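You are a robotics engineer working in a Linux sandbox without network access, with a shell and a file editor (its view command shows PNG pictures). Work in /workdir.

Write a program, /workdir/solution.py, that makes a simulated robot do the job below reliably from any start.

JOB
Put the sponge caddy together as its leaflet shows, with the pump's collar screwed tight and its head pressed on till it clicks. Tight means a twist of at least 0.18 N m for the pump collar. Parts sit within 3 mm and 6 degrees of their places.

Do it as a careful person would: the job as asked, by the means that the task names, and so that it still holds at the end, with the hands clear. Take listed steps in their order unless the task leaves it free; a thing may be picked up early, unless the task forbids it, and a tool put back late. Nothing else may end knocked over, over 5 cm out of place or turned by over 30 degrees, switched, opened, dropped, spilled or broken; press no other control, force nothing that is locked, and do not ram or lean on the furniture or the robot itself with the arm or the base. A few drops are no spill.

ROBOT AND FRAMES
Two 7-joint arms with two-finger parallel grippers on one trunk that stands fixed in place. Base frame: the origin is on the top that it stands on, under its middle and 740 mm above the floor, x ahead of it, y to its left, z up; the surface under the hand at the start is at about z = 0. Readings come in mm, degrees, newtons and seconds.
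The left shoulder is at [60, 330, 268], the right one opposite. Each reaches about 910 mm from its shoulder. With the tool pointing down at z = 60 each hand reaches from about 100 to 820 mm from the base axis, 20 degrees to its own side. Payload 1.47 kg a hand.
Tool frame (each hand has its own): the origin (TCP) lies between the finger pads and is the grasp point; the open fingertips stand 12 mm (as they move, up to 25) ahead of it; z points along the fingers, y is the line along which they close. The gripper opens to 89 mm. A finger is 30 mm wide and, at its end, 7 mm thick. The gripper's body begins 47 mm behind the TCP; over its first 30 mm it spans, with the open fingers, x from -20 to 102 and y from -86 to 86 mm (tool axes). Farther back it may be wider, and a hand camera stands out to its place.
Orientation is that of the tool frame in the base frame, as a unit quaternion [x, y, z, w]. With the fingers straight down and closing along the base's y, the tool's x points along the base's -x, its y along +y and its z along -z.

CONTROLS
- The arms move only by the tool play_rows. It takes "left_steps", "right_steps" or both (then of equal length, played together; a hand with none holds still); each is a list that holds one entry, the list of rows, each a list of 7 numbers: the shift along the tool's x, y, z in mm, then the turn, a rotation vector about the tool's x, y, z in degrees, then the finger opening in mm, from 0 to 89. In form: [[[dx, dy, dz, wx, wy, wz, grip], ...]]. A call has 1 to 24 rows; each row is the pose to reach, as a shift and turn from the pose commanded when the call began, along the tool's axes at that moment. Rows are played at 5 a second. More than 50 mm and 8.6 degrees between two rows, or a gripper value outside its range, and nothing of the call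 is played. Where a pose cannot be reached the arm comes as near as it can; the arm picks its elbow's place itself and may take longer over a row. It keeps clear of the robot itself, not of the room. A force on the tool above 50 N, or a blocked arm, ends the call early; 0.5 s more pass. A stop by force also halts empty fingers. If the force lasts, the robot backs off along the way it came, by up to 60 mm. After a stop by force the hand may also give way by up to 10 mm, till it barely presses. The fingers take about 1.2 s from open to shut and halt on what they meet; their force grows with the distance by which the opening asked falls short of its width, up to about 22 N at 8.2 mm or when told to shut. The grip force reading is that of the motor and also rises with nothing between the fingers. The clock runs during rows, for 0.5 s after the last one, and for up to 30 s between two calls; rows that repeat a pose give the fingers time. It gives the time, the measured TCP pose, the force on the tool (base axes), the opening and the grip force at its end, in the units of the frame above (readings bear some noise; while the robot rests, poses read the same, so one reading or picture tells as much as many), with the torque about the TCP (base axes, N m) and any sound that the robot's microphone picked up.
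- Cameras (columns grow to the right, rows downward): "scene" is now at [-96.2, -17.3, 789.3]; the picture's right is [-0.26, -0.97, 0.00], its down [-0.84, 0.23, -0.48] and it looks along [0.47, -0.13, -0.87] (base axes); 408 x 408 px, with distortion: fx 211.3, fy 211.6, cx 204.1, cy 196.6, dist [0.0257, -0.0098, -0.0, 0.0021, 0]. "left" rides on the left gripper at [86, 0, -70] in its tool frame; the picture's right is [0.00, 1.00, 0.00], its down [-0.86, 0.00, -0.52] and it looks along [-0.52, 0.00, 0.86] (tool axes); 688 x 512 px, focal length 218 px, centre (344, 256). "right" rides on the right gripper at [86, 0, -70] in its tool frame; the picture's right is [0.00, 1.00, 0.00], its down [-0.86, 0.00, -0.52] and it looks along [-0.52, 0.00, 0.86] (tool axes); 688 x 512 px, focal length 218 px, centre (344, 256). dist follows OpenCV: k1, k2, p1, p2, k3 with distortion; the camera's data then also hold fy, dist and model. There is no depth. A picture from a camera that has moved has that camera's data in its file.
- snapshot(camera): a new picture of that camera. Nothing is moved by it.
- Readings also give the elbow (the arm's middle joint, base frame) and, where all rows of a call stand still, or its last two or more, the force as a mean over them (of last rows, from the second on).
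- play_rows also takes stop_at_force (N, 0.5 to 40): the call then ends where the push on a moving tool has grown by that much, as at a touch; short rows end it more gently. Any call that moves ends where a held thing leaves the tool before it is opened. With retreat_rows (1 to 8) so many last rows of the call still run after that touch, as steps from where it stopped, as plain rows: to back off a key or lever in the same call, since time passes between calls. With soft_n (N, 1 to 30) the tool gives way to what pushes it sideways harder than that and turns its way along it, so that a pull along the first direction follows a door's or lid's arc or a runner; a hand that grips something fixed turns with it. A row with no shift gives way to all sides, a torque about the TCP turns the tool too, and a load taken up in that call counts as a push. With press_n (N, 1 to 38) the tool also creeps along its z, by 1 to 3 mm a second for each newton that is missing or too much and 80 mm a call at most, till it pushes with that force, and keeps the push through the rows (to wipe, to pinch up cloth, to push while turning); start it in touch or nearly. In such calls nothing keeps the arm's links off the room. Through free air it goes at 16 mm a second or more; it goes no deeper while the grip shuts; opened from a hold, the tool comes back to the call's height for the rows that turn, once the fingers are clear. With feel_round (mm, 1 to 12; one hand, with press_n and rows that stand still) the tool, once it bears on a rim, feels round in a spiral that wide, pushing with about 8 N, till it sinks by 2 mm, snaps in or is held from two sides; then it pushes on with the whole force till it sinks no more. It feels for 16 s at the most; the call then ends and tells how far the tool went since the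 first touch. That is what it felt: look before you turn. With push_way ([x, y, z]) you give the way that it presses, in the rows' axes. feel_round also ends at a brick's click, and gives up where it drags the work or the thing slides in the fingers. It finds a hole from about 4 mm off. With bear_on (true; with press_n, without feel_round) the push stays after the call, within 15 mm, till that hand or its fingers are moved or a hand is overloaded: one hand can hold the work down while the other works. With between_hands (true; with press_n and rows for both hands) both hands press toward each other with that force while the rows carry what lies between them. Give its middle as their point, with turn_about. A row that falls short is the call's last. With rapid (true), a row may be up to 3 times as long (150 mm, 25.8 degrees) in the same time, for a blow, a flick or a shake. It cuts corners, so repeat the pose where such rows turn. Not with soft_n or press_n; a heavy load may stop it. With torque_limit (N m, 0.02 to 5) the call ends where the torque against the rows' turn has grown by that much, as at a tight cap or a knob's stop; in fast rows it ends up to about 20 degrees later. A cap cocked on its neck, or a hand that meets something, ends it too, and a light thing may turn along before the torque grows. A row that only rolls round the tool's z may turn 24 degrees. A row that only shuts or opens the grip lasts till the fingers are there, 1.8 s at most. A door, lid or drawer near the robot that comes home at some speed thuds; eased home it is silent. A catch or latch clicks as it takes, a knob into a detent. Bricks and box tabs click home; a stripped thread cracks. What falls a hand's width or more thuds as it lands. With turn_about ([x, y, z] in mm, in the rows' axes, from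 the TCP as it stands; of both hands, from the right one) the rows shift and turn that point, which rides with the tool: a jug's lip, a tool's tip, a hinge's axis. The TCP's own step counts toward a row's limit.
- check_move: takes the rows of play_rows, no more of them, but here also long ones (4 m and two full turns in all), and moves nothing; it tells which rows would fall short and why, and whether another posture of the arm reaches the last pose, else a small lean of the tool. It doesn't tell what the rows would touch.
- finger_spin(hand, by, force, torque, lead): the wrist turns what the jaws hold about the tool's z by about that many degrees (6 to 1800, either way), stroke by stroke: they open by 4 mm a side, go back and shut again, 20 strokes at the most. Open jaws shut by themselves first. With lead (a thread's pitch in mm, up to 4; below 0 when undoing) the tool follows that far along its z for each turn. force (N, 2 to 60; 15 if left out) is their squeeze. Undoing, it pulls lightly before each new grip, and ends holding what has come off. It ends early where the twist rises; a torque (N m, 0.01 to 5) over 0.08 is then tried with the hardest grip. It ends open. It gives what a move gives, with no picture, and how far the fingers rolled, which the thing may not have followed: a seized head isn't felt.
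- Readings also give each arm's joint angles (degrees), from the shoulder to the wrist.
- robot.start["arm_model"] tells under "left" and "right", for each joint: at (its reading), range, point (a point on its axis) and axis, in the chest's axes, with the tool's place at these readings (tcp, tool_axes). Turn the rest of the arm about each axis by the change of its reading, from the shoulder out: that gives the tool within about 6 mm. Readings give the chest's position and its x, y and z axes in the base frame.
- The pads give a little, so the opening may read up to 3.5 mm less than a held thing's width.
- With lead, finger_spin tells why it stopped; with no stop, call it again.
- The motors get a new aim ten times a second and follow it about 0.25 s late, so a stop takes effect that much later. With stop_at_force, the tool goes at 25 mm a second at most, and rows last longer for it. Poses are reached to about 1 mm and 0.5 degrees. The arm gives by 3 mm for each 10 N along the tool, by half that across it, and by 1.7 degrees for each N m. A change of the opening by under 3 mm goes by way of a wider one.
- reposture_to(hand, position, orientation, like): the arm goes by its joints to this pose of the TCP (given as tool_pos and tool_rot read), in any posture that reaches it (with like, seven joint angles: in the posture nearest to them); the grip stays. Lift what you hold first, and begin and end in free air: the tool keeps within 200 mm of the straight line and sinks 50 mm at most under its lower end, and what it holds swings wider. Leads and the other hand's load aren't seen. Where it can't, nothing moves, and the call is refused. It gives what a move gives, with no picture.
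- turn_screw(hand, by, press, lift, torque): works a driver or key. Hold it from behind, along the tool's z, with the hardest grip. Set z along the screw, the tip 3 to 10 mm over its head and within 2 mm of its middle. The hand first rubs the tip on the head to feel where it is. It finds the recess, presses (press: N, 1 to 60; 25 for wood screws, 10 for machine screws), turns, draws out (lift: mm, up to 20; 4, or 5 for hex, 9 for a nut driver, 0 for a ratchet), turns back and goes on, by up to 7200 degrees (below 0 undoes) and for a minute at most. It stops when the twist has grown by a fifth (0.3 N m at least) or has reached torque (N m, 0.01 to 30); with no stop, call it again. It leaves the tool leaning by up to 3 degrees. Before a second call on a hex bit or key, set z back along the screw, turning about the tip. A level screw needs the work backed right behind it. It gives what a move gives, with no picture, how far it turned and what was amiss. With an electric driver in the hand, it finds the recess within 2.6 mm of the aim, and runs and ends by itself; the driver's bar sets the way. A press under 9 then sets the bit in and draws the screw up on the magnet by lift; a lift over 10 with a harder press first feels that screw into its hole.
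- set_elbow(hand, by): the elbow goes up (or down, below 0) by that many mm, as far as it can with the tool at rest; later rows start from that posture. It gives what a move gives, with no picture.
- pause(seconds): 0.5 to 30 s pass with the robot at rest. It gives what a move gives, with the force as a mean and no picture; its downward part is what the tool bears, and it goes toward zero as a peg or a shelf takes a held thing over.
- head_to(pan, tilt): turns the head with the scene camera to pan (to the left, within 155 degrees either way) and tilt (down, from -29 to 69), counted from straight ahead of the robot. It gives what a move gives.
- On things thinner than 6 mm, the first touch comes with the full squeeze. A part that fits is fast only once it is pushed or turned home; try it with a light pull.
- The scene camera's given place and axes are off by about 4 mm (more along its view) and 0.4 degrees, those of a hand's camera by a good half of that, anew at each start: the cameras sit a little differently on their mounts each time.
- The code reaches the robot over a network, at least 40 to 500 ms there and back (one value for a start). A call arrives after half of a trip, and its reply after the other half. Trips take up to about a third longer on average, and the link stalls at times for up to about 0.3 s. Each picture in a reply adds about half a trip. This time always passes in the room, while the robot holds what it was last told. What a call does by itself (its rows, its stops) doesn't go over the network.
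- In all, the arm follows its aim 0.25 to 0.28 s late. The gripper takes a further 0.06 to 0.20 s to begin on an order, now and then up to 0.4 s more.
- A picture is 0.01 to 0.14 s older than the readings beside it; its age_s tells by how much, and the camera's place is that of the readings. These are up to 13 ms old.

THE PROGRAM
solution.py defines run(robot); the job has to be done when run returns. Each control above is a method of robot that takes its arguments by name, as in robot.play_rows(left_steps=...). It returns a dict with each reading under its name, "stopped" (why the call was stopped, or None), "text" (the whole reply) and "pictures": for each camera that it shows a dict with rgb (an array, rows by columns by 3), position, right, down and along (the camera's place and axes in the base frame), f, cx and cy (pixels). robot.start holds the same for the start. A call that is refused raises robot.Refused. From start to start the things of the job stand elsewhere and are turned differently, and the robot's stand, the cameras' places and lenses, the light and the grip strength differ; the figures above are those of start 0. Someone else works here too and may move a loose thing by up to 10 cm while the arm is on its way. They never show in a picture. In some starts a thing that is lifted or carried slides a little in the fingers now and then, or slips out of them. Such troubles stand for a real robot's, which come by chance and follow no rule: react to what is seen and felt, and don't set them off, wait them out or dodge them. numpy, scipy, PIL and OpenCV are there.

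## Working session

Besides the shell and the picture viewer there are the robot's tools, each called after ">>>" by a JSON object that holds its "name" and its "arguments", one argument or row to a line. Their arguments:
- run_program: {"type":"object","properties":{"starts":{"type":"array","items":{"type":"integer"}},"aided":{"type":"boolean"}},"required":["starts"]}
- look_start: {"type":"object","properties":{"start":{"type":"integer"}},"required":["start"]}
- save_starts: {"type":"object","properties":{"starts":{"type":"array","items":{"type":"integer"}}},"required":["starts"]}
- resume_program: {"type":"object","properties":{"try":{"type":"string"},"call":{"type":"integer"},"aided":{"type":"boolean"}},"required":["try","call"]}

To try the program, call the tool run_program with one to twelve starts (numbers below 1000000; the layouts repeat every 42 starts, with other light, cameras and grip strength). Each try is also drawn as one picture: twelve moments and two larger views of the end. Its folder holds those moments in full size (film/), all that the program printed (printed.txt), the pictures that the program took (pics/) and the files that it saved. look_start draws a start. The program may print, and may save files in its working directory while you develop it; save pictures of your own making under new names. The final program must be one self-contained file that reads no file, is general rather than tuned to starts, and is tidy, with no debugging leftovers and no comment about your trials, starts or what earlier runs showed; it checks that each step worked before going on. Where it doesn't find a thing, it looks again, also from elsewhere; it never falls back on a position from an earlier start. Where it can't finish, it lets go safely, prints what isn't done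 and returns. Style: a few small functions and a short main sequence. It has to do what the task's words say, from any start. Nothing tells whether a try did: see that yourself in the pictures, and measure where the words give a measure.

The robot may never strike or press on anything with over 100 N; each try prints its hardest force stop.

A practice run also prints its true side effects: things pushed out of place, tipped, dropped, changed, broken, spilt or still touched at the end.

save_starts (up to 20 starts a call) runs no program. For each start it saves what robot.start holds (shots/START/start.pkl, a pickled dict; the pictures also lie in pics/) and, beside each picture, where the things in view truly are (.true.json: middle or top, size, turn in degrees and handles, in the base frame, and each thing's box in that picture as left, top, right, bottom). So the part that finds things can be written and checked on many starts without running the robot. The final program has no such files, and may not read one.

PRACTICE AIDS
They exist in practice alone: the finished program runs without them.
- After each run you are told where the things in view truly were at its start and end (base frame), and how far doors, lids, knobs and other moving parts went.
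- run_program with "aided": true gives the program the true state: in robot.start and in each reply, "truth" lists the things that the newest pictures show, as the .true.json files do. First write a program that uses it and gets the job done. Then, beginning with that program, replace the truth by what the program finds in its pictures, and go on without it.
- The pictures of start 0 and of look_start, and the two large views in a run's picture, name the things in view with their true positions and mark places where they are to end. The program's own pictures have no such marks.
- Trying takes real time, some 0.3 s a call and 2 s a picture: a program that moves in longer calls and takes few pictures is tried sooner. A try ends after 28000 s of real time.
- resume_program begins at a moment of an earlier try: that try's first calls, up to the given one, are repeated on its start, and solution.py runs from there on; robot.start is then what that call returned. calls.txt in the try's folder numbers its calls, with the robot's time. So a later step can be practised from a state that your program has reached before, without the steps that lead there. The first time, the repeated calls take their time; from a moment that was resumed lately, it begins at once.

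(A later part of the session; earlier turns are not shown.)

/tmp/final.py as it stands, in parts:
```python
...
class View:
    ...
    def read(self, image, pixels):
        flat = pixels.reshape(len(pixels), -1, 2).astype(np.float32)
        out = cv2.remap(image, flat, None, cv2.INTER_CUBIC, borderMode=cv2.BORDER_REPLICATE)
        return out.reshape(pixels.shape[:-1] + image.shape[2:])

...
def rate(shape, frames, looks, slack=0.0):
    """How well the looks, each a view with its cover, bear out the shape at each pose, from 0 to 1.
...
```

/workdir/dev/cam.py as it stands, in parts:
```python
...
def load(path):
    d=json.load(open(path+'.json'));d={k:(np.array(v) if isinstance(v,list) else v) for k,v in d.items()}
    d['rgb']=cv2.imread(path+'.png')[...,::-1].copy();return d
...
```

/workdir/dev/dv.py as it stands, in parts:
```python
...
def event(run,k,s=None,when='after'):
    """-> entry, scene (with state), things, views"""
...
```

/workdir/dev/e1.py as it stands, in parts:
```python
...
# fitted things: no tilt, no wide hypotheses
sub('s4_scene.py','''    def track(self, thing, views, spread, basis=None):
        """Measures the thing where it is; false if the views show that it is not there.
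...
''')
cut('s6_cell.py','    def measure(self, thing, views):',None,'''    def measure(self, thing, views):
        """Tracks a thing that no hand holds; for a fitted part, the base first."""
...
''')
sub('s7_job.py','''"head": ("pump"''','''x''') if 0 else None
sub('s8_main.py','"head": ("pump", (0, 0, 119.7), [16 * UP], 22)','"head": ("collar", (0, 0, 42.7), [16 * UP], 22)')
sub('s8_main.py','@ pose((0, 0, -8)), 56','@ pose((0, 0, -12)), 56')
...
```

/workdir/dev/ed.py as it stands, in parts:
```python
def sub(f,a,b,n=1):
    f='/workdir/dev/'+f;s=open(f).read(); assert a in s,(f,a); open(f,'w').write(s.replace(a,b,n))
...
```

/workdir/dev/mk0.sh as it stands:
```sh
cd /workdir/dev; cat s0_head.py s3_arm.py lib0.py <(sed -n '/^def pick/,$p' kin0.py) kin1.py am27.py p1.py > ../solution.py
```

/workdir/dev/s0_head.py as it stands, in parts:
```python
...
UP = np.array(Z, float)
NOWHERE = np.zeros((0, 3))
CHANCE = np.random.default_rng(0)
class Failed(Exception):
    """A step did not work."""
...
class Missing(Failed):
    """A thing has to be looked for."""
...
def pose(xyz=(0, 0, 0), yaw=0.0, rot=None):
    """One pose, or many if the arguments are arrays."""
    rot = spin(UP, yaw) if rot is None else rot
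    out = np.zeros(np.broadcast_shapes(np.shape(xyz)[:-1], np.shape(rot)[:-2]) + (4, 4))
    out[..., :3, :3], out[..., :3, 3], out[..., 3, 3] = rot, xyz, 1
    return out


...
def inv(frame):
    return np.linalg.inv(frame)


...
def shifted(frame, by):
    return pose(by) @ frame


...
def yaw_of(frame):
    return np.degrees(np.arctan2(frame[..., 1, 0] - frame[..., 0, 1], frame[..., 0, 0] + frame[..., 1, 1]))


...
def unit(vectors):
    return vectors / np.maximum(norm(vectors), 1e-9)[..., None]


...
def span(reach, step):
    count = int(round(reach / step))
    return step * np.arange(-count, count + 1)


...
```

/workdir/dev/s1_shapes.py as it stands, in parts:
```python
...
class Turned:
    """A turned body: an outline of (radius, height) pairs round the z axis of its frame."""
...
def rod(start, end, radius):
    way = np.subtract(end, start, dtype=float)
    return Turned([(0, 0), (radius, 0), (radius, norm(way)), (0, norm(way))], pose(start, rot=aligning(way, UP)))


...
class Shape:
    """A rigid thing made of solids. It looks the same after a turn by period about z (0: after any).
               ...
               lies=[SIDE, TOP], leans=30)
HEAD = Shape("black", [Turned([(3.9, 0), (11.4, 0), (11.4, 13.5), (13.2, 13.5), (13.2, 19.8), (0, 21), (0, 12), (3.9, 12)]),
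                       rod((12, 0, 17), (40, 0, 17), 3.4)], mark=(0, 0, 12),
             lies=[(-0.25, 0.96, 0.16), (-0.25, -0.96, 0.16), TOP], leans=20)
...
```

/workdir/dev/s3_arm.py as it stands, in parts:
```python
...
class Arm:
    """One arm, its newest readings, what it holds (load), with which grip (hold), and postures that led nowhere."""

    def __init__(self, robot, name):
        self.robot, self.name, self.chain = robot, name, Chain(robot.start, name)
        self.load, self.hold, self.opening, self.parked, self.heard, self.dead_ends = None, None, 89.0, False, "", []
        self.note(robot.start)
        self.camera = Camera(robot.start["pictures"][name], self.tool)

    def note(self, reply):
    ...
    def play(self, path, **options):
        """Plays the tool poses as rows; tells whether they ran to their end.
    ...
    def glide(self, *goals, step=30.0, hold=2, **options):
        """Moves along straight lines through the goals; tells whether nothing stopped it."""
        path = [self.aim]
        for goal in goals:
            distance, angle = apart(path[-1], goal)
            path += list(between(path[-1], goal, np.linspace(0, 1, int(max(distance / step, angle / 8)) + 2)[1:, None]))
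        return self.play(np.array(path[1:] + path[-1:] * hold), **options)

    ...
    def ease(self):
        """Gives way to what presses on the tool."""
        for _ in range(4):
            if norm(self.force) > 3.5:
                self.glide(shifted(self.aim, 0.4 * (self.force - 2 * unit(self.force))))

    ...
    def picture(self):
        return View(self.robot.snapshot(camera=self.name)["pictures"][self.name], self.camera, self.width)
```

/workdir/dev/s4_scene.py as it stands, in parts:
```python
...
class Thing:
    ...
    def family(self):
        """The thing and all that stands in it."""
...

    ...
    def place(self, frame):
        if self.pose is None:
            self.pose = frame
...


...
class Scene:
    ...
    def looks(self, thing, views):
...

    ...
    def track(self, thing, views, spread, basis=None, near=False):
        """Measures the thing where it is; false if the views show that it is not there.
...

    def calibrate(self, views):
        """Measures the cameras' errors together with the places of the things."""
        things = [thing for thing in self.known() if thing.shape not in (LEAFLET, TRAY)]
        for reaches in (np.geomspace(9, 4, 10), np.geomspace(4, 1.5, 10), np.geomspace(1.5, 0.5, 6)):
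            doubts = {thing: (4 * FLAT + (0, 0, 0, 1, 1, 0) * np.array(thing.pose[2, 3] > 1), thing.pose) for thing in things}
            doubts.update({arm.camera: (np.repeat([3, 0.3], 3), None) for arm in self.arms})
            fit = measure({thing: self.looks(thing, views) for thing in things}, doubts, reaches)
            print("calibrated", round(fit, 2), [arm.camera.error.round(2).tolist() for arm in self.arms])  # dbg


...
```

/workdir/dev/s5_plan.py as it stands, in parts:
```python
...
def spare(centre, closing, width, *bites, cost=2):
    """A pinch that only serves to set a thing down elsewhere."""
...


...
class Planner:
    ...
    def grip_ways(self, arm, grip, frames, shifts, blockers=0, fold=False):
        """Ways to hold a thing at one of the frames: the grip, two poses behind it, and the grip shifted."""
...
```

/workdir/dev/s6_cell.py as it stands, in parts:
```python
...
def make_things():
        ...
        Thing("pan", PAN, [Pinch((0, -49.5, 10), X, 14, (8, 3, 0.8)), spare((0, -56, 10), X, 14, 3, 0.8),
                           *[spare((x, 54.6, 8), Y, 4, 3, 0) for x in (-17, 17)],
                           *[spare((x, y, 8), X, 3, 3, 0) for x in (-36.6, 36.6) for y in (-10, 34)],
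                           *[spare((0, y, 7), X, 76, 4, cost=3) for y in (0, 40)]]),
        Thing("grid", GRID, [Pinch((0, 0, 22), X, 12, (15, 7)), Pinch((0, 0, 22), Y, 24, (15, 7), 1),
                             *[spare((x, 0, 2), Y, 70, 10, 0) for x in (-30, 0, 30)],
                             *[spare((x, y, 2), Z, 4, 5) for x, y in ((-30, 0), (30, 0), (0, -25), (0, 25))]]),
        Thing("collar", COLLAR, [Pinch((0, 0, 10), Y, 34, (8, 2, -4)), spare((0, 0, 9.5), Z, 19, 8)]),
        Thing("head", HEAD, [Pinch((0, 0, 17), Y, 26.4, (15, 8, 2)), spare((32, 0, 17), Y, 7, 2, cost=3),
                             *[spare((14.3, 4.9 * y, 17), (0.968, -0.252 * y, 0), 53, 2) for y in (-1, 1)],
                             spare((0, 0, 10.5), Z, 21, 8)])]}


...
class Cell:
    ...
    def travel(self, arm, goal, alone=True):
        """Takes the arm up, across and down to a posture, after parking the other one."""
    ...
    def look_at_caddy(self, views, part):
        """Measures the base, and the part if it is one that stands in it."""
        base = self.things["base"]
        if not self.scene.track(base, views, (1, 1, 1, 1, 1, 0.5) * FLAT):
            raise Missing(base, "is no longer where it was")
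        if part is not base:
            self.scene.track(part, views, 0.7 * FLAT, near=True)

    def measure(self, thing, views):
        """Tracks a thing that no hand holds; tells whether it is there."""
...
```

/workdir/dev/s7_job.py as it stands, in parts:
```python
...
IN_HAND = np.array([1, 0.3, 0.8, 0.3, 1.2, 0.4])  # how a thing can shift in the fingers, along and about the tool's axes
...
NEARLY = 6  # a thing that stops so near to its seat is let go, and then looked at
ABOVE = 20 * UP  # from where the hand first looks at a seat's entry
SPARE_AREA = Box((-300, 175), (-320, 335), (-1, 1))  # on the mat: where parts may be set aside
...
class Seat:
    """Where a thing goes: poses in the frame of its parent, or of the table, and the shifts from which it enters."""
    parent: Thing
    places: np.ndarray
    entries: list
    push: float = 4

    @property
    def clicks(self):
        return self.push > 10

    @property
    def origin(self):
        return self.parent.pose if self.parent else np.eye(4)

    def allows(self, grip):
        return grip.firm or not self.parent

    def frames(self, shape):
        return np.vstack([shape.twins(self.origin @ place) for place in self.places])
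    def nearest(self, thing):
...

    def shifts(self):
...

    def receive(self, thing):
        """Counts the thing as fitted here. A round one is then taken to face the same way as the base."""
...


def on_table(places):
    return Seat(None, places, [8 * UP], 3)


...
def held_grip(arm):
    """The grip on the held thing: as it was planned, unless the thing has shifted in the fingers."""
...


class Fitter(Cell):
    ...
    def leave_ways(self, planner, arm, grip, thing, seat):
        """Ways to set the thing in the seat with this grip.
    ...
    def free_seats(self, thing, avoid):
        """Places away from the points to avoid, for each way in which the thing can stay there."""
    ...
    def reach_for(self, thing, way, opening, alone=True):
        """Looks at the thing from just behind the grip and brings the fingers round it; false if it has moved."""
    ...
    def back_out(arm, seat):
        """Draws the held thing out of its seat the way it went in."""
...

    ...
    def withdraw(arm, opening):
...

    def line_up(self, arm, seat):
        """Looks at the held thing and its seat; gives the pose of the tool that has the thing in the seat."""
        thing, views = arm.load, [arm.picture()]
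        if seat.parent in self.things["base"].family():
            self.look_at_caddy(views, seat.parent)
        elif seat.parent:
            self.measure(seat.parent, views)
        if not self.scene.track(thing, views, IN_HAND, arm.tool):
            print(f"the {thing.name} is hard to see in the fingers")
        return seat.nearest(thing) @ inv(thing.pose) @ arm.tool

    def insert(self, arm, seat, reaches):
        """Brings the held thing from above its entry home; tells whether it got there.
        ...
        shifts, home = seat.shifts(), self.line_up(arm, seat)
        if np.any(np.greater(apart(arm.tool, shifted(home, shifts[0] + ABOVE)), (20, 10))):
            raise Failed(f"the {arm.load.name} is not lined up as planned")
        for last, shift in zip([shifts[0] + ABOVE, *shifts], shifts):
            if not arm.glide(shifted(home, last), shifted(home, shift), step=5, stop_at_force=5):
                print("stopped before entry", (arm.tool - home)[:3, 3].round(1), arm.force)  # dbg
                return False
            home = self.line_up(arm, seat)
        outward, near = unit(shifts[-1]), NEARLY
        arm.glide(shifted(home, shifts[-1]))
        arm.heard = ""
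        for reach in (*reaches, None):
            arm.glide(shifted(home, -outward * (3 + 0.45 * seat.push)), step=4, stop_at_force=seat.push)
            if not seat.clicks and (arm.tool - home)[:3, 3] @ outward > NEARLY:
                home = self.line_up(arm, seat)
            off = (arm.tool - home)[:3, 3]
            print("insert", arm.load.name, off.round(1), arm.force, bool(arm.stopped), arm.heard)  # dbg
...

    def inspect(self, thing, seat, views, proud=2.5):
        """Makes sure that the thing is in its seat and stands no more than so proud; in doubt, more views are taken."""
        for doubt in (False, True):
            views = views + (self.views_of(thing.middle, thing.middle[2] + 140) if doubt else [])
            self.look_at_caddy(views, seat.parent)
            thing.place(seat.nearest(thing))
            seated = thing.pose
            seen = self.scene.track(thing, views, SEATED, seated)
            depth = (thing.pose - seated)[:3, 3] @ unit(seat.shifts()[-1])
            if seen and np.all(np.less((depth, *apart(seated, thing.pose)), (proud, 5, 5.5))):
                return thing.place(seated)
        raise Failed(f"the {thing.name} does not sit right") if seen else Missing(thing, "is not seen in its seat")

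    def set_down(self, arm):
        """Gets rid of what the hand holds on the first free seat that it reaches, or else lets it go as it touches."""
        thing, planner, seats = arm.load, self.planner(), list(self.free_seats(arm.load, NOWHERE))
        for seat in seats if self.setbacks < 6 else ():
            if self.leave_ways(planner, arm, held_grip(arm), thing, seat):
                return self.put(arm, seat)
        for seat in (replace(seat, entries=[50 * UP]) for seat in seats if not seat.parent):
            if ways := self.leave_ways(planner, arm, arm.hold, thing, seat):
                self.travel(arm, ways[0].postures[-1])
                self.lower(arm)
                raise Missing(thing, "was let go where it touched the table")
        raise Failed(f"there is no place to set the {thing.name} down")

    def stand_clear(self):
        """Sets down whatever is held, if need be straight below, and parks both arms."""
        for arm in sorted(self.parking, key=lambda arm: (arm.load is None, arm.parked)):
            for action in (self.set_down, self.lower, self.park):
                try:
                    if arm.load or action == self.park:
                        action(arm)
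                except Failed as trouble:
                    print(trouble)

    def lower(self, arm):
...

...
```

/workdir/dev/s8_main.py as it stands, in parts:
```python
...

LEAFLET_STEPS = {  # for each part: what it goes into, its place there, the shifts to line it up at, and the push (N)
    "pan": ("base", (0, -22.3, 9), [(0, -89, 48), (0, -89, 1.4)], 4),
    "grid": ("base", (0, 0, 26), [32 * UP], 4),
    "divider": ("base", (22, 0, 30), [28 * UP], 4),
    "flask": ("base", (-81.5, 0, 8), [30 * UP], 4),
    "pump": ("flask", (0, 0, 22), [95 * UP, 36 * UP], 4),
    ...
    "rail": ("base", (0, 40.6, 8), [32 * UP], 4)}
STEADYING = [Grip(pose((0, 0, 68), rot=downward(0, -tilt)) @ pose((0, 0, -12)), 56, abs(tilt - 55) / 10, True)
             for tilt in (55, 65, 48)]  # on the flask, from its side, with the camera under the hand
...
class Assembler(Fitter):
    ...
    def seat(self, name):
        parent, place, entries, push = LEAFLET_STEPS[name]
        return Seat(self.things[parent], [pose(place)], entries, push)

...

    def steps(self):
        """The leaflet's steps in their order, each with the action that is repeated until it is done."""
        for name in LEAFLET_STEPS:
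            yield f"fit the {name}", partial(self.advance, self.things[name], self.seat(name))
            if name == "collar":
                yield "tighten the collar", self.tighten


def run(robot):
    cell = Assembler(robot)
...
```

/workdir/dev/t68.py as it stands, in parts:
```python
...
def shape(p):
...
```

View /workdir/dev/a.png

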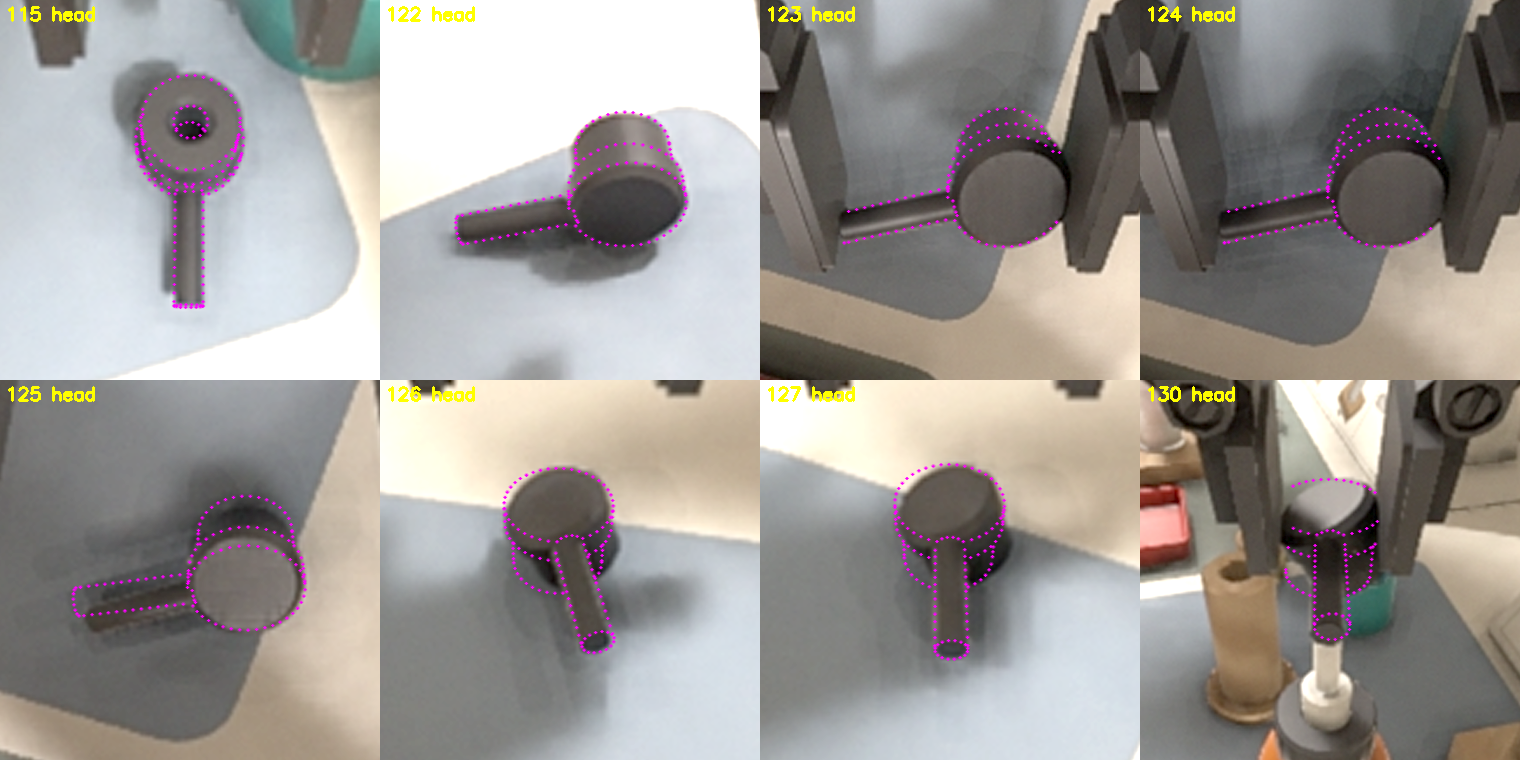

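```bash
cd /workdir/dev; cat > /tmp/e2.py <<'EOF'
import sys;sys.path.insert(0,'/workdir/dev')
from ed import *
sub('s1_shapes.py','''HEAD = Shape("black", [Turned([(3.9, 0), (11.4, 0), (11.4, 13.5), (13.2, 13.5), (13.2, 19.8), (0, 21), (0, 12), (3.9, 12)]),
                       rod((12, 0, 17), (40, 0, 17), 3.4)], mark=(0, 0, 12),''','''HEAD = Shape("black", [Turned([(3.9, 0), (11.5, 0), (11.5, 13.5), (13.3, 13.5), (13.3, 19.5), (11.1, 21), (0, 21), (0, 12),
                               (3.9, 12)]), rod((12, 0, 17.3), (39.4, 0, 15.5), 3.3)], mark=(0, 0, 12),''')
sub('s6_cell.py','spare((32, 0, 17), Y, 7, 2, cost=3)','spare((32, 0, 16), Y, 7, 2, cost=3)')
sub('s6_cell.py','spare((14.3, 4.9 * y, 17)','spare((14.3, 4.9 * y, 16.5)')
sub('s4_scene.py','''    def calibrate(self, views):''','''    def find_spout(self, head, views):
        """The head is round where it is gripped, so it may have turned about its axis."""
        frames = head.pose @ pose(yaw=span(45, 1.5))
        head.place(frames[rate(HEAD, frames, list(self.looks(head, views)), 1)[0].argmax()])

    def calibrate(self, views):''')
sub('s6_cell.py','''        if part is not base:
            self.scene.track''','''        if part.shape is HEAD:
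            self.scene.find_spout(part, views)
        if part is not base:
            self.scene.track''')
sub('s7_job.py','''    entries: list
    push: float = 4

    @property
    def clicks(self):
        return self.push > 10

''','''    entries: list

''')
sub('s7_job.py','return Seat(None, places, [8 * UP], 3)','return Seat(None, places, [8 * UP])')
sub('s7_job.py','''ABOVE = 20 * UP''','''TOUCH, PRESS = 4, 22  # N: to set a thing in its seat, and to make the head click
ABOVE = 20 * UP''')
sub('s7_job.py','''        if not self.scene.track(thing, views, IN_HAND, arm.tool):
            print(f"the {thing.name} is hard to see in the fingers")
''','''        if thing.shape is HEAD:
            self.scene.find_spout(thing, views)
        arm.unsure = not self.scene.track(thing, views, IN_HAND, arm.tool)
''')
sub('s3_arm.py','''        self.load, self.hold, self.opening, self.parked, self.heard, self.dead_ends = None, None, 89.0, False, "", []
''','''        self.load, self.hold, self.unsure = None, None, False  # what it holds, how, and whether that is in doubt
        self.opening, self.parked, self.heard, self.dead_ends = 89.0, False, "", []
''')
sub('s3_arm.py','''"""One arm, its newest readings, what it holds (load), with which grip (hold), and postures that led nowhere."""''','''"""One arm, its newest readings, and the postures that led nowhere."""''')
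s=open('s7_job.py').read()
a=s.index('        outward, near = unit(shifts[-1]), NEARLY');b=s.index('    def inspect(')
s=s[:a]+'''        outward, clicks = unit(shifts[-1]), arm.load.shape is HEAD
        arm.glide(shifted(home, shifts[-1]))
        arm.heard, near = "", NEARLY + 3 * clicks
        for reach in (*reaches, None):
            arm.glide(shifted(home, -5 * outward), step=4, stop_at_force=TOUCH)
            if (arm.tool - home)[:3, 3] @ outward > near:
                home = self.line_up(arm, seat)
            off = (arm.tool - home)[:3, 3]
            print("insert", arm.load.name, off.round(1), arm.force, bool(arm.stopped), arm.heard)  # dbg
            if off @ outward < near:
                return not clicks or self.click(arm, home)
            if reach is None or not seat.parent:
                return False
            if reach:
                arm.play(arm.aim[None], press_n=TOUCH + 1, feel_round=reach, push_way=(-outward @ arm.aim[:3, :3]).tolist())
                print("felt", (arm.tool - home)[:3, 3].round(1), arm.force, arm.heard, str(arm.stopped)[:12])  # dbg
                home, near = shifted(arm.tool, -outward * ((arm.tool - home)[:3, 3] @ outward)), 2 * NEARLY
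            else:
                aside = off - outward * (off @ outward) + np.cross(outward, CHANCE.normal(0, 0.4, 3))
                home = shifted(home, -0.6 * aside.clip(-1.5, 1.5))
                arm.glide(shifted(arm.tool, 4 * outward), shifted(home, (off @ outward + 4) * outward))

    @staticmethod
    def click(arm, home):
        """Presses the head down the stem; tells whether it was heard to click."""
        if (arm.tool - home)[2, 3] > -3:
            arm.glide(shifted(home, -13 * UP), step=4, stop_at_force=PRESS)
        print("click", (arm.tool - home)[:3, 3].round(1), arm.force, arm.heard)  # dbg
        return "snap" in arm.heard

    def put(self, arm, seat):
        """Sets the held thing in the seat, lets go and looks at it."""
        thing, grip = arm.load, held_grip(arm)
        thing.seat = seat
        ways = self.leave_ways(self.planner(), arm, grip, thing, seat)
        if not ways:
            raise Failed(f"the {thing.name} cannot be set there with this grip")
        self.travel(arm, ways[0].postures[-1])
        round_foot = thing.shape is HEAD or not thing.shape.period
        for reaches in [(2, 3.5), (3, 4.5), (5, 6.5)] if round_foot else [(0, 0, 0), (0, 0, 2, 3.5), (0, 3, 5)]:
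            if self.insert(arm, seat, reaches):
                break
            self.back_out(arm, seat)
            if arm.unsure:
                self.let_go(arm)
        else:
            raise Failed(f"the {thing.name} does not go in")
        arm.ease()
        self.withdraw(arm, grip.opening)
        thing.place(seat.nearest(thing))
        thing.moves += 1
        views = [arm.picture()]
        if thing.shape is HEAD and seat.parent:
            seat.receive(thing)
            self.look_at_caddy(views, thing)
        elif seat.parent in self.things["base"].family():
            self.inspect(thing, seat, views)
            seat.receive(thing)
        elif not self.measure(thing, views):
            raise Missing(thing, "did not stay where it was set down")

'''+s[b:]
s=s.replace('outward, clicks = unit(shifts[-1]), arm.load.shape is HEAD','outward, clicks = unit(shifts[-1]), arm.load.shape is HEAD and seat.parent is not None')
a=s.index('    def set_down(');b=s.index('    def stand_clear(')
s=s[:a]+'''    def set_down(self, arm):
        """Gets rid of what the hand holds, on the first free seat that it reaches."""
        for seat in self.free_seats(arm.load, NOWHERE) if self.setbacks < 6 else ():
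            if self.leave_ways(self.planner(), arm, held_grip(arm), arm.load, seat):
                return self.put(arm, seat)
        self.let_go(arm)

    def let_go(self, arm):
        """Lowers what the hand holds over a free spot and lets it go as it touches, however it then lies."""
        thing, planner = arm.load, self.planner()
        for seat in (replace(seat, entries=[50 * UP]) for seat in self.free_seats(thing, NOWHERE) if not seat.parent):
            if ways := self.leave_ways(planner, arm, arm.hold, thing, seat):
                self.travel(arm, ways[0].postures[-1])
                self.lower(arm)
                raise Missing(thing, "was let go where it touched the table")
        raise Failed(f"there is no place to set the {thing.name} down")

'''+s[b:]
open('s7_job.py','w').write(s)
s=open('s8_main.py').read()
a=s.index('LEAFLET_STEPS = {');b=s.index('STEADYING =')
blk=s[a:b].replace(', 4),','),').replace(', 22),','),').replace(', 4)}',')}').replace("its place there, the shifts to line it up at, and the push (N)","its place there, and the shifts to line it up at")
s=s[:a]+blk+s[b:]
open('s8_main.py','w').write(s)
sub('s8_main.py','''        parent, place, entries, push = LEAFLET_STEPS[name]
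        return Seat(self.things[parent], [pose(place)], entries, push)''','''        parent, place, entries = LEAFLET_STEPS[name]
        return Seat(self.things[parent], [pose(place)], entries)''')
sub('s8_main.py','''    def steps(self):''','''    def aim_spout(self):
        """Tells whether the fitted head's spout points along the caddy; if not, turns it that way."""
        head, base = self.things["head"], self.things["base"]
        print("spout", yaw_of(inv(head.pose) @ base.pose).round(1))  # dbg
        if abs(yaw_of(inv(head.pose) @ base.pose)) < 3:
            return True
        planner, grips = self.planner([head]), [grip for grip in head.grips if grip.firm]
        ways = (way for grip, arm in product(grips, self.arms) for way in planner.grip_ways(arm, grip, head.pose[None], [UP]))
        if not (way := next(ways, None)):
            raise Failed("no hand gets to the head")
        if self.reach_for(head, way, grips[0].opening):
            way.arm.grip(0)
            turn = head.pose @ pose(yaw=yaw_of(inv(head.pose) @ base.pose)) @ inv(head.pose)
            way.arm.glide(turn @ way.arm.tool, torque_limit=0.12)
            self.withdraw(way.arm, grips[0].opening)
            self.look_at_caddy([way.arm.picture()], head)
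        return False

    def steps(self):''')
sub('s8_main.py','''                yield "tighten the collar", self.tighten
''','''                yield "tighten the collar", self.tighten
            elif name == "head":
                yield "aim the spout", self.aim_spout
''')
EOF
python3 /tmp/e2.py; sed -n '/^LEAFLET_STEPS/,/^STEADYING/p' s8_main.py; grep -n "\.push\|\.clicks" s*.py; cat res.py rs.sh
cat > t69.py <<'EOF'
from dv import *
for s,ks in((123,(96,99,101)),(122,(88,91,130,141,144,146)),(121,(84,87,89)),(124,(96,99,101))):
  for k in ks:
    e,sc,th,vs=event(40,k,s,'before');t=th['head'];p=t.pose.copy();sc.find_spout(t,vs);print(s,k,'spout',yaw_of(inv(p)@t.pose).round(1),end=' ');sc.track(t,vs,*e['args'])
EOF
python3 t69.py
```

```text
LEAFLET_STEPS = {  # for each part: what it goes into, its place there, and the shifts to line it up at
    "pan": ("base", (0, -22.3, 9), [(0, -89, 48), (0, -89, 1.4)]),
    "grid": ("base", (0, 0, 26), [32 * UP]),
    "divider": ("base", (22, 0, 30), [28 * UP]),
    "flask": ("base", (-81.5, 0, 8), [30 * UP]),
    "pump": ("flask", (0, 0), [95 * UP, 36 * UP]),
    "collar": ("pump", (0, 0, 83), [54 * UP, 30 * UP]),
    "head": ("collar", (0, 0, 42.7), [16 * UP]),
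    "pot": ("base", (81.5, 0, 8), [30 * UP]),
    "brush": ("pot", (0, 0, 4.3), [48 * UP]),
    "rail": ("base", (0, 40.6, 8), [32 * UP])}
STEADYING = [Grip(pose((0, 0, 68), rot=downward(0, -tilt)) @ pose((0, 0, -12)), 56, abs(tilt - 55) / 10, True)


# ---- dev resume harness
def _resume(robot, d, k, opening={}):
    import os
    d='/workdir/runs/'+d;s=int(d.split('start')[-1])
    st=_pk.load(open(d+'/start.pkl' if os.path.exists(d+'/start.pkl') else f'/workdir/shots/{s}/start.pkl','rb'))
    class R:
        start=st;Refused=robot.Refused
        def __getattr__(self,n): return getattr(robot,n)
    cell=Assembler(R())
    e=_pk.load(open(f'{d}/e{k:03d}.pkl' if isinstance(k,int) else f'{d}/{k}.pkl','rb'))['after']
    cell.scene=Scene(cell.arms,list(cell.things.values()),e['mat']);cell.parking={arm:cell.parking_posture(arm) for arm in cell.arms}
    r=robot.pause(seconds=0.5)
    for arm in cell.arms:
        arm.note(r);arm.camera.error=e['errors'][arm.name].copy();arm.opening=opening.get(arm.name,e.get('openings',{}).get(arm.name,89.0))
        arm.parked=np.abs(arm.posture-cell.parking[arm]).max()<4
    for n,(p,f) in e['poses'].items():
        t=cell.things[n];t.pose,t.fitted=p,f
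        if f and n in LEAFLET_STEPS:
            t.seat=cell.seat(n);t.seat.parent.contents+=(t,)
    return cell


def _carry_on(robot, d, k, last=99, opening={}):
    """resume at checkpoint k (1 = prepare) and go on up to checkpoint last"""
    cell=_resume(robot,d,f'step{k}',opening);_C[0]=k-1
    try:
        for name,action in ([('prepare',cell.prepare)]+list(cell.steps()))[k-1:last]:
            print('=====',name);cell.persist(action)
    except Exception:
        import traceback;traceback.print_exc()
    cell.stand_clear();print('\n'*3+'.'*1500)
# rs.sh RUN_startS k [last]
cd /workdir/dev; echo "
def run(robot): _carry_on(robot,'$1',$2,${3:-99})" > p9.py; bash mk.sh rec.py res.py p9.py; grep "checkpoint $2 " ../runs/$1/printed.txt
123 96 spout 7.5   track head worth 0.81 [0.59] score 0.68 [-1.   0.2 -0.2] [-0.   0.8 -0. ] 
123 99 spout 7.5   track head worth 0.83 [0.64] score 0.67 [-0.3  0.2 -0. ] [-0.   0.3 -0.1] 
123 101 spout 4.5   track head worth 1.00 [0.52 0.43 0.41] score 0.57 [-0.5  0.6 -0. ] [-0.  -0.   0.5] 
122 88 spout -13.5   track head worth 0.78 [0.72] score 0.71 [-1.   0.1 -0.4] [-0.   0.6 -0.1] 
122 91 spout -13.5   track head worth 0.77 [0.71] score 0.73 [-0.2  0.  -0. ] [-0.   0.3 -0. ] 
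122 130 spout -1.5   track head worth 0.77 [0.39 0.35 0.31] score 0.30 [0.3 0.  0.1] [-0.  -0.3 -0.1] UNSEEN
122 141 spout -1.5   track head worth 0.83 [0.65] score 0.65 [-0.6 -0.3 -0.3] [ 0.1 -0.2 -0.1] 
122 144 spout 0.0   track head worth 0.83 [0.65] score 0.64 [-0.4 -0.3 -0.4] [0.  0.3 0.3] 
122 146 spout 0.0   track head worth 1.00 [0.62] score 0.62 [ 0.3 -0.  -0. ] [ 0.   0.  -0.2] 
121 84 spout -0.0   track head worth 0.78 [0.69] score 0.55 [ 0.1  0.1 -0. ] [-0.  -0.8 -0. ] 
121 87 spout -0.0   track head worth 0.77 [0.71] score 0.60 [ 0.1  0.  -0. ] [ 0. -0.  0.] 
121 89 spout 0.0   track head worth 1.00 [0.64] score 0.52 [-0.  -0.7 -0. ] [0.  0.  0.3] 
124 96 spout 1.5   track head worth 0.77 [0.67] score 0.64 [ 0.1  0.  -0. ] [-0.1 -1.1 -0.1] 
124 99 spout 1.5   track head worth 0.77 [0.69] score 0.65 [-0.2  0.2  0.1] [-0.1 -0.2 -0. ] 
124 101 spout 4.5   track head worth 1.00 [0.53 0.46 0.43] score 0.58 [-0.7  0.3 -0. ] [ 0.  -0.  -0.7] 
```

```bash
cd /workdir/dev; grep -n "LEAFLET_STEPS" -A16 s8_main.py | head -60; wc -l s*.py
```

```text
5:LEAFLET_STEPS = {  # for each part: what it goes into, its place there, and the shifts to line it up at
6-    "pan": ("base", (0, -22.3, 9), [(0, -89, 48), (0, -89, 1.4)]),
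7-    "grid": ("base", (0, 0, 26), [32 * UP]),
8-    "divider": ("base", (22, 0, 30), [28 * UP]),
9-    "flask": ("base", (-81.5, 0, 8), [30 * UP]),
10-    "pump": ("flask", (0, 0), [95 * UP, 36 * UP]),
11-    "collar": ("pump", (0, 0, 83), [54 * UP, 30 * UP]),
12-    "head": ("collar", (0, 0, 42.7), [16 * UP]),
13-    "pot": ("base", (81.5, 0, 8), [30 * UP]),
14-    "brush": ("pot", (0, 0, 4.3), [48 * UP]),
15-    "rail": ("base", (0, 40.6, 8), [32 * UP])}
16-STEADYING = [Grip(pose((0, 0, 68), rot=downward(0, -tilt)) @ pose((0, 0, -12)), 56, abs(tilt - 55) / 10, True)
17-             for tilt in (55, 65, 48)]  # on the flask, from its side, with the camera under the hand
18-SITE = np.vstack([lattice(span(120, 20), span(56, 14), [3]), lattice(span(48, 16), np.arange(-185, -60, 15), [3])])
19-SCREWING = Grip(pose((0, 0, 129), rot=downward(0)), 34, 0, True)  # on the collar, from the flask's foot
20-STROKE = 36  # how far the hand rolls to either side
21-TIGHT = 0.25  # N m
--
30:        parent, place, entries = LEAFLET_STEPS[name]
31-        return Seat(self.things[parent], [pose(place)], entries)
32-
33-    def seat_cost(self, thing, seat):
34-        """How awkward the step is that sets the thing in its seat."""
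35-        if thing.name in HOLDERS and not self.transfer(thing, seat):
36-            return np.inf
37-        screwing = self.screwing_ways(self.things["flask"].pose)[0] - 3 if thing.shape is COLLAR else 0
38-        return max(screwing, min([np.inf] + [cost for cost, *_ in self.fitting_grips(thing, seat, thing.grips)]))
39-
40-    def reach_cost(self, thing, _):
41-        """How awkward it is to get at a part that still lies where it was."""
42-        if thing.moves or thing.name in HOLDERS:
43-            return 0
44-        planner, frames = self.planner([thing], self.loose(thing)), thing.shape.twins(thing.pose)
45-        costs = (grip.cost + way.cost - IN_THE_WAY * way.blockers.bit_count() for grip in thing.grips
46-                 for arm in self.arms for way in planner.grip_ways(arm, grip, frames, [40 * UP]))
--
53:        for name in LEAFLET_STEPS:
54-            thing, seat = self.things[name], self.seat(name)
55-            costs[thing] = judge(thing, seat)
56-            seat.receive(thing)
57-            if costs[thing] == np.inf:
58-                break
59-        for thing, state in kept.items():
60-            vars(thing).update(state)
61-        print("site", site[:2, 3].round(), yaw_of(site).round(), np.round(list(costs.values()), 1))  # dbg
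62-        return max(costs.values()), max(costs, key=costs.get)
63-
64-    def sites(self):
65-        """Other poses for the base with room for its drawer: within both arms' reach, free and near ones first."""
66-        base = self.things["base"]
67-        sites = (self.scene.mat @ pose(lattice(span(120, 20), span(240, 20), [0])[:, None], np.arange(0, 360, 20))).reshape(-1, 4, 4)
68-        marks = Terrain(self.scene, [base]).meets(apply(sites, SITE), 10, 0)
69-        sites, marks = (values[marks & ~bits(self.loose()) == 0] for values in (sites, marks))
--
185:        for name in LEAFLET_STEPS:
186-            yield f"fit the {name}", partial(self.advance, self.things[name], self.seat(name))
187-            if name == "collar":
188-                yield "tighten the collar", self.tighten
189-            elif name == "head":
190-                yield "aim the spout", self.aim_spout
   144 s0_head.py
   296 s1_shapes.py
   302 s2_vision.py
   189 s3_arm.py
   251 s4_scene.py
   229 s5_plan.py
   217 s6_cell.py
   406 s7_job.py
   208 s8_main.py
  2242 total
```

```bash
cd /workdir/dev; cat s8_main.py
```

```text
# ---------------------------------------------------------------- the job

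LEAFLET_STEPS = {  # for each part: what it goes into, its place there, and the shifts to line it up at
    "pan": ("base", (0, -22.3, 9), [(0, -89, 48), (0, -89, 1.4)]),
    "grid": ("base", (0, 0, 26), [32 * UP]),
    "divider": ("base", (22, 0, 30), [28 * UP]),
    "flask": ("base", (-81.5, 0, 8), [30 * UP]),
    "pump": ("flask", (0, 0), [95 * UP, 36 * UP]),
    "collar": ("pump", (0, 0, 83), [54 * UP, 30 * UP]),
    "head": ("collar", (0, 0, 42.7), [16 * UP]),
    "pot": ("base", (81.5, 0, 8), [30 * UP]),
    "brush": ("pot", (0, 0, 4.3), [48 * UP]),
    "rail": ("base", (0, 40.6, 8), [32 * UP])}
STEADYING = [Grip(pose((0, 0, 68), rot=downward(0, -tilt)) @ pose((0, 0, -12)), 56, abs(tilt - 55) / 10, True)
             for tilt in (55, 65, 48)]  # on the flask, from its side, with the camera under the hand
SITE = np.vstack([lattice(span(120, 20), span(56, 14), [3]), lattice(span(48, 16), np.arange(-185, -60, 15), [3])])
SCREWING = Grip(pose((0, 0, 129), rot=downward(0)), 34, 0, True)  # on the collar, from the flask's foot
STROKE = 36  # how far the hand rolls to either side
TIGHT = 0.25  # N m
SCREWED_DOWN = (0, 0, 77)  # the tight collar's place on the pump


class Assembler(Fitter):
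    """Follows the leaflet."""
    site = None

    def seat(self, name):
        parent, place, entries = LEAFLET_STEPS[name]
        return Seat(self.things[parent], [pose(place)], entries)

    def seat_cost(self, thing, seat):
        """How awkward the step is that sets the thing in its seat."""
        if thing.name in HOLDERS and not self.transfer(thing, seat):
            return np.inf
        screwing = self.screwing_ways(self.things["flask"].pose)[0] - 3 if thing.shape is COLLAR else 0
        return max(screwing, min([np.inf] + [cost for cost, *_ in self.fitting_grips(thing, seat, thing.grips)]))

    def reach_cost(self, thing, _):
        """How awkward it is to get at a part that still lies where it was."""
        if thing.moves or thing.name in HOLDERS:
            return 0
        planner, frames = self.planner([thing], self.loose(thing)), thing.shape.twins(thing.pose)
        costs = (grip.cost + way.cost - IN_THE_WAY * way.blockers.bit_count() for grip in thing.grips
                 for arm in self.arms for way in planner.grip_ways(arm, grip, frames, [40 * UP]))
        return next((cost for cost in costs if cost < 5), np.inf)

    def rehearse(self, site, judge):
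        """Goes through the steps in thought with the base at this pose; gives the worst one's cost and part."""
        kept, costs = {thing: dict(vars(thing)) for thing in self.things.values()}, {}
        self.things["base"].pose = site
        for name in LEAFLET_STEPS:
            thing, seat = self.things[name], self.seat(name)
            costs[thing] = judge(thing, seat)
            seat.receive(thing)
            if costs[thing] == np.inf:
                break
        for thing, state in kept.items():
            vars(thing).update(state)
        print("site", site[:2, 3].round(), yaw_of(site).round(), np.round(list(costs.values()), 1))  # dbg
        return max(costs.values()), max(costs, key=costs.get)

    def sites(self):
        """Other poses for the base with room for its drawer: within both arms' reach, free and near ones first."""
        base = self.things["base"]
        sites = (self.scene.mat @ pose(lattice(span(120, 20), span(240, 20), [0])[:, None], np.arange(0, 360, 20))).reshape(-1, 4, 4)
        marks = Terrain(self.scene, [base]).meets(apply(sites, SITE), 10, 0)
        sites, marks = (values[marks & ~bits(self.loose()) == 0] for values in (sites, marks))
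        reaches = norm(apply(sites, [(-81, 0, 0), (0, -230, 0), (81, 0, 0)])[:, None, :, :2]
                       - np.array([arm.chain.shoulder[None, :2] for arm in self.arms]))
        beyond = np.abs(reaches - reaches.clip(270, 640))
        costs = (beyond[..., 0].sum(1) + beyond[..., 1:].min(1).sum(1)) / 40 + [int(mark).bit_count() for mark in marks]
        costs += norm((sites - base.pose)[:, :3, 3]) / 400 + np.abs(yaw_of(inv(base.pose) @ sites)) / 200
        for _ in range(min(len(sites), 24)):
            best = sites[costs.argmin()]
            yield best
            costs += 9 * (norm(apply(sites, (100, 0, 0)) - apply(best, (100, 0, 0)))[:, 0] < 60)

    def choose_site(self):
        """Where the base is to stand: where it is, unless the job cannot be done well there."""
        base = self.things["base"]
        best, cost = base.pose, self.rehearse(base.pose, self.seat_cost)[0] - 1
        for site in self.sites() if cost > 2 else ():
            if self.transfer(base, on_table(site[None])) and (new_cost := self.rehearse(site, self.seat_cost)[0]) < cost:
                best, cost = site, new_cost
            if cost < 2:
                break
        return best

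    def prepare(self):
        """Sets aside what the caddy would put out of reach and moves the base if need be; tells whether all is ready."""
        base = self.things["base"]
        self.site = self.choose_site() if self.site is None else self.site
        if not any(arm.load for arm in self.arms):
            cost, thing = self.rehearse(self.site, self.reach_cost)
            if cost == np.inf and self.setbacks < 4:
                self.set_aside(thing, apply(self.site, SITE * (1.3, 1.3, 1)))
                return False
            if sum(apart(base.pose, self.site)) < 12:
                return True
        self.advance(base, on_table(self.site[None]))
        return False

    def screwing_ways(self, flask):
        """The best pair of ways: one hand to steady the flask at this pose, the other to turn the collar."""
        planner, pairs = self.planner([self.things[name] for name in ("flask", "pump", "collar")], self.loose()), []
        holds = [(way.cost + grip.cost, way) for grip in STEADYING for arm in self.arms
                 for way in planner.grip_ways(arm, grip, FLASK.twins(flask), [0 * UP])]
        for cost, hold in sorted(holds, key=lambda entry: entry[0]):
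            if pairs and cost > min(pairs, key=lambda entry: entry[0])[0] - 0.5:
                break
            arm = self.other(hold.arm)
            facing = np.degrees(np.arctan2(*hold.tools[0, 1::-1, 2]))
            tools = pose(flask[:3, 3], facing + np.array([0, -15, 15])) @ SCREWING.tool
            lines = tools[:, None] @ pose([(0, 0, -back) for back in (0, 35, BACK_OFF, 0, 0)], STROKE * np.array([0, 0, 0, 1, -1]))
            planner.idle[arm] = hold.arm.chain.balls(hold.postures[0])
            turns = planner.ways(arm, lines, merged(planner.terrain.meets_hand(lines, SCREWING.opening)))
            pairs += [(cost + turn.cost + 0.3 * turn.choice, hold, turn) for turn in turns]
        return min(pairs, key=lambda entry: entry[0], default=(np.inf, None, None))

    @staticmethod
    def screw(arm):
        """Turns the collar stroke by stroke until it stops at once, and bears the twist; tells whether it did.

        The grip is light, so that it slips before the thread can strip, and grows only after the thread's length."""
        middle = arm.tool
        for stroke in range(18):
            arm.move(middle @ pose(yaw=-STROKE))
            idle = arm.torque[2]
            arm.grip(SCREWING.width - 5 - max(0, stroke - 11))
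            if not arm.glide(middle @ pose((0, 0, 1.5), STROKE), torque_limit=TIGHT):
                arm.glide(arm.tool @ pose(yaw=4), hold=3)
            tight = abs(arm.torque[2] - idle) > TIGHT and yaw_of(inv(middle) @ arm.tool) < 0
            print("  stroke", round(arm.torque[2] - idle, 2), (inv(middle) @ arm.tool)[:3, 3].round(1), round(yaw_of(inv(middle) @ arm.tool)), arm.force, arm.width, arm.heard)  # dbg
            middle = shifted(middle, arm.force * (0.1, 0.1, 0))
            arm.grip(SCREWING.opening)
            if tight:
                break
        arm.move(middle)
        return tight

    def tighten(self):
        """Screws the collar down while the other hand keeps the flask from turning; tells whether it is tight."""
        flask, collar = self.things["flask"], self.things["collar"]
        _, hold, turn = self.screwing_ways(flask.pose)
        if not hold:
            raise Failed("the two hands do not both get to the flask")
        print("screw", hold.arm.name, hold.postures[0].round(), turn.postures[0].round(), hold.blockers)  # dbg
        if not self.make_room([hold, turn]) or not self.reach_for(flask, hold, STEADYING[0].opening):
            return False
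        try:
            hold.arm.grip(0)
            turn.tools = shifted(turn.tools, (collar.pose - turn.tools[0])[:3, 3] * (1, 1, 0))
            if not self.reach_for(collar, turn, SCREWING.opening, alone=False):
                return False
            tight = self.screw(turn.arm)
            self.withdraw(turn.arm, SCREWING.opening)
            self.park(turn.arm)
        finally:
            self.withdraw(hold.arm, STEADYING[0].opening)
        self.inspect(collar, Seat(self.things["pump"], [pose(SCREWED_DOWN)], [UP]), [hold.arm.picture()], 1.5)
        return tight

    def aim_spout(self):
        """Tells whether the fitted head's spout points along the caddy; if not, turns it that way."""
        head, base = self.things["head"], self.things["base"]
        print("spout", yaw_of(inv(head.pose) @ base.pose).round(1))  # dbg
        if abs(yaw_of(inv(head.pose) @ base.pose)) < 3:
            return True
        planner, grips = self.planner([head]), [grip for grip in head.grips if grip.firm]
        ways = (way for grip, arm in product(grips, self.arms) for way in planner.grip_ways(arm, grip, head.pose[None], [UP]))
        if not (way := next(ways, None)):
            raise Failed("no hand gets to the head")
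        if self.reach_for(head, way, grips[0].opening):
            way.arm.grip(0)
            turn = head.pose @ pose(yaw=yaw_of(inv(head.pose) @ base.pose)) @ inv(head.pose)
            way.arm.glide(turn @ way.arm.tool, torque_limit=0.12)
            self.withdraw(way.arm, grips[0].opening)
            self.look_at_caddy([way.arm.picture()], head)
        return False

    def steps(self):
        """The leaflet's steps in their order, each with the action that is repeated until it is done."""
        for name in LEAFLET_STEPS:
            yield f"fit the {name}", partial(self.advance, self.things[name], self.seat(name))
            if name == "collar":
                yield "tighten the collar", self.tighten
            elif name == "head":
                yield "aim the spout", self.aim_spout


def run(robot):
    cell = Assembler(robot)
    steps = dict(cell.steps())
    try:
        cell.get_bearings()
        cell.take_stock()
        cell.persist(cell.prepare)
        for name in list(steps):
            print("=====", name)  # dbg
            cell.persist(steps[name])
            del steps[name]
        print("The caddy is put together.")
    except Exception as trouble:
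        print(f"Stopped: {trouble}. Not done: {', '.join(steps)}.")
        import traceback; traceback.print_exc()  # dbg
    cell.stand_clear()
```

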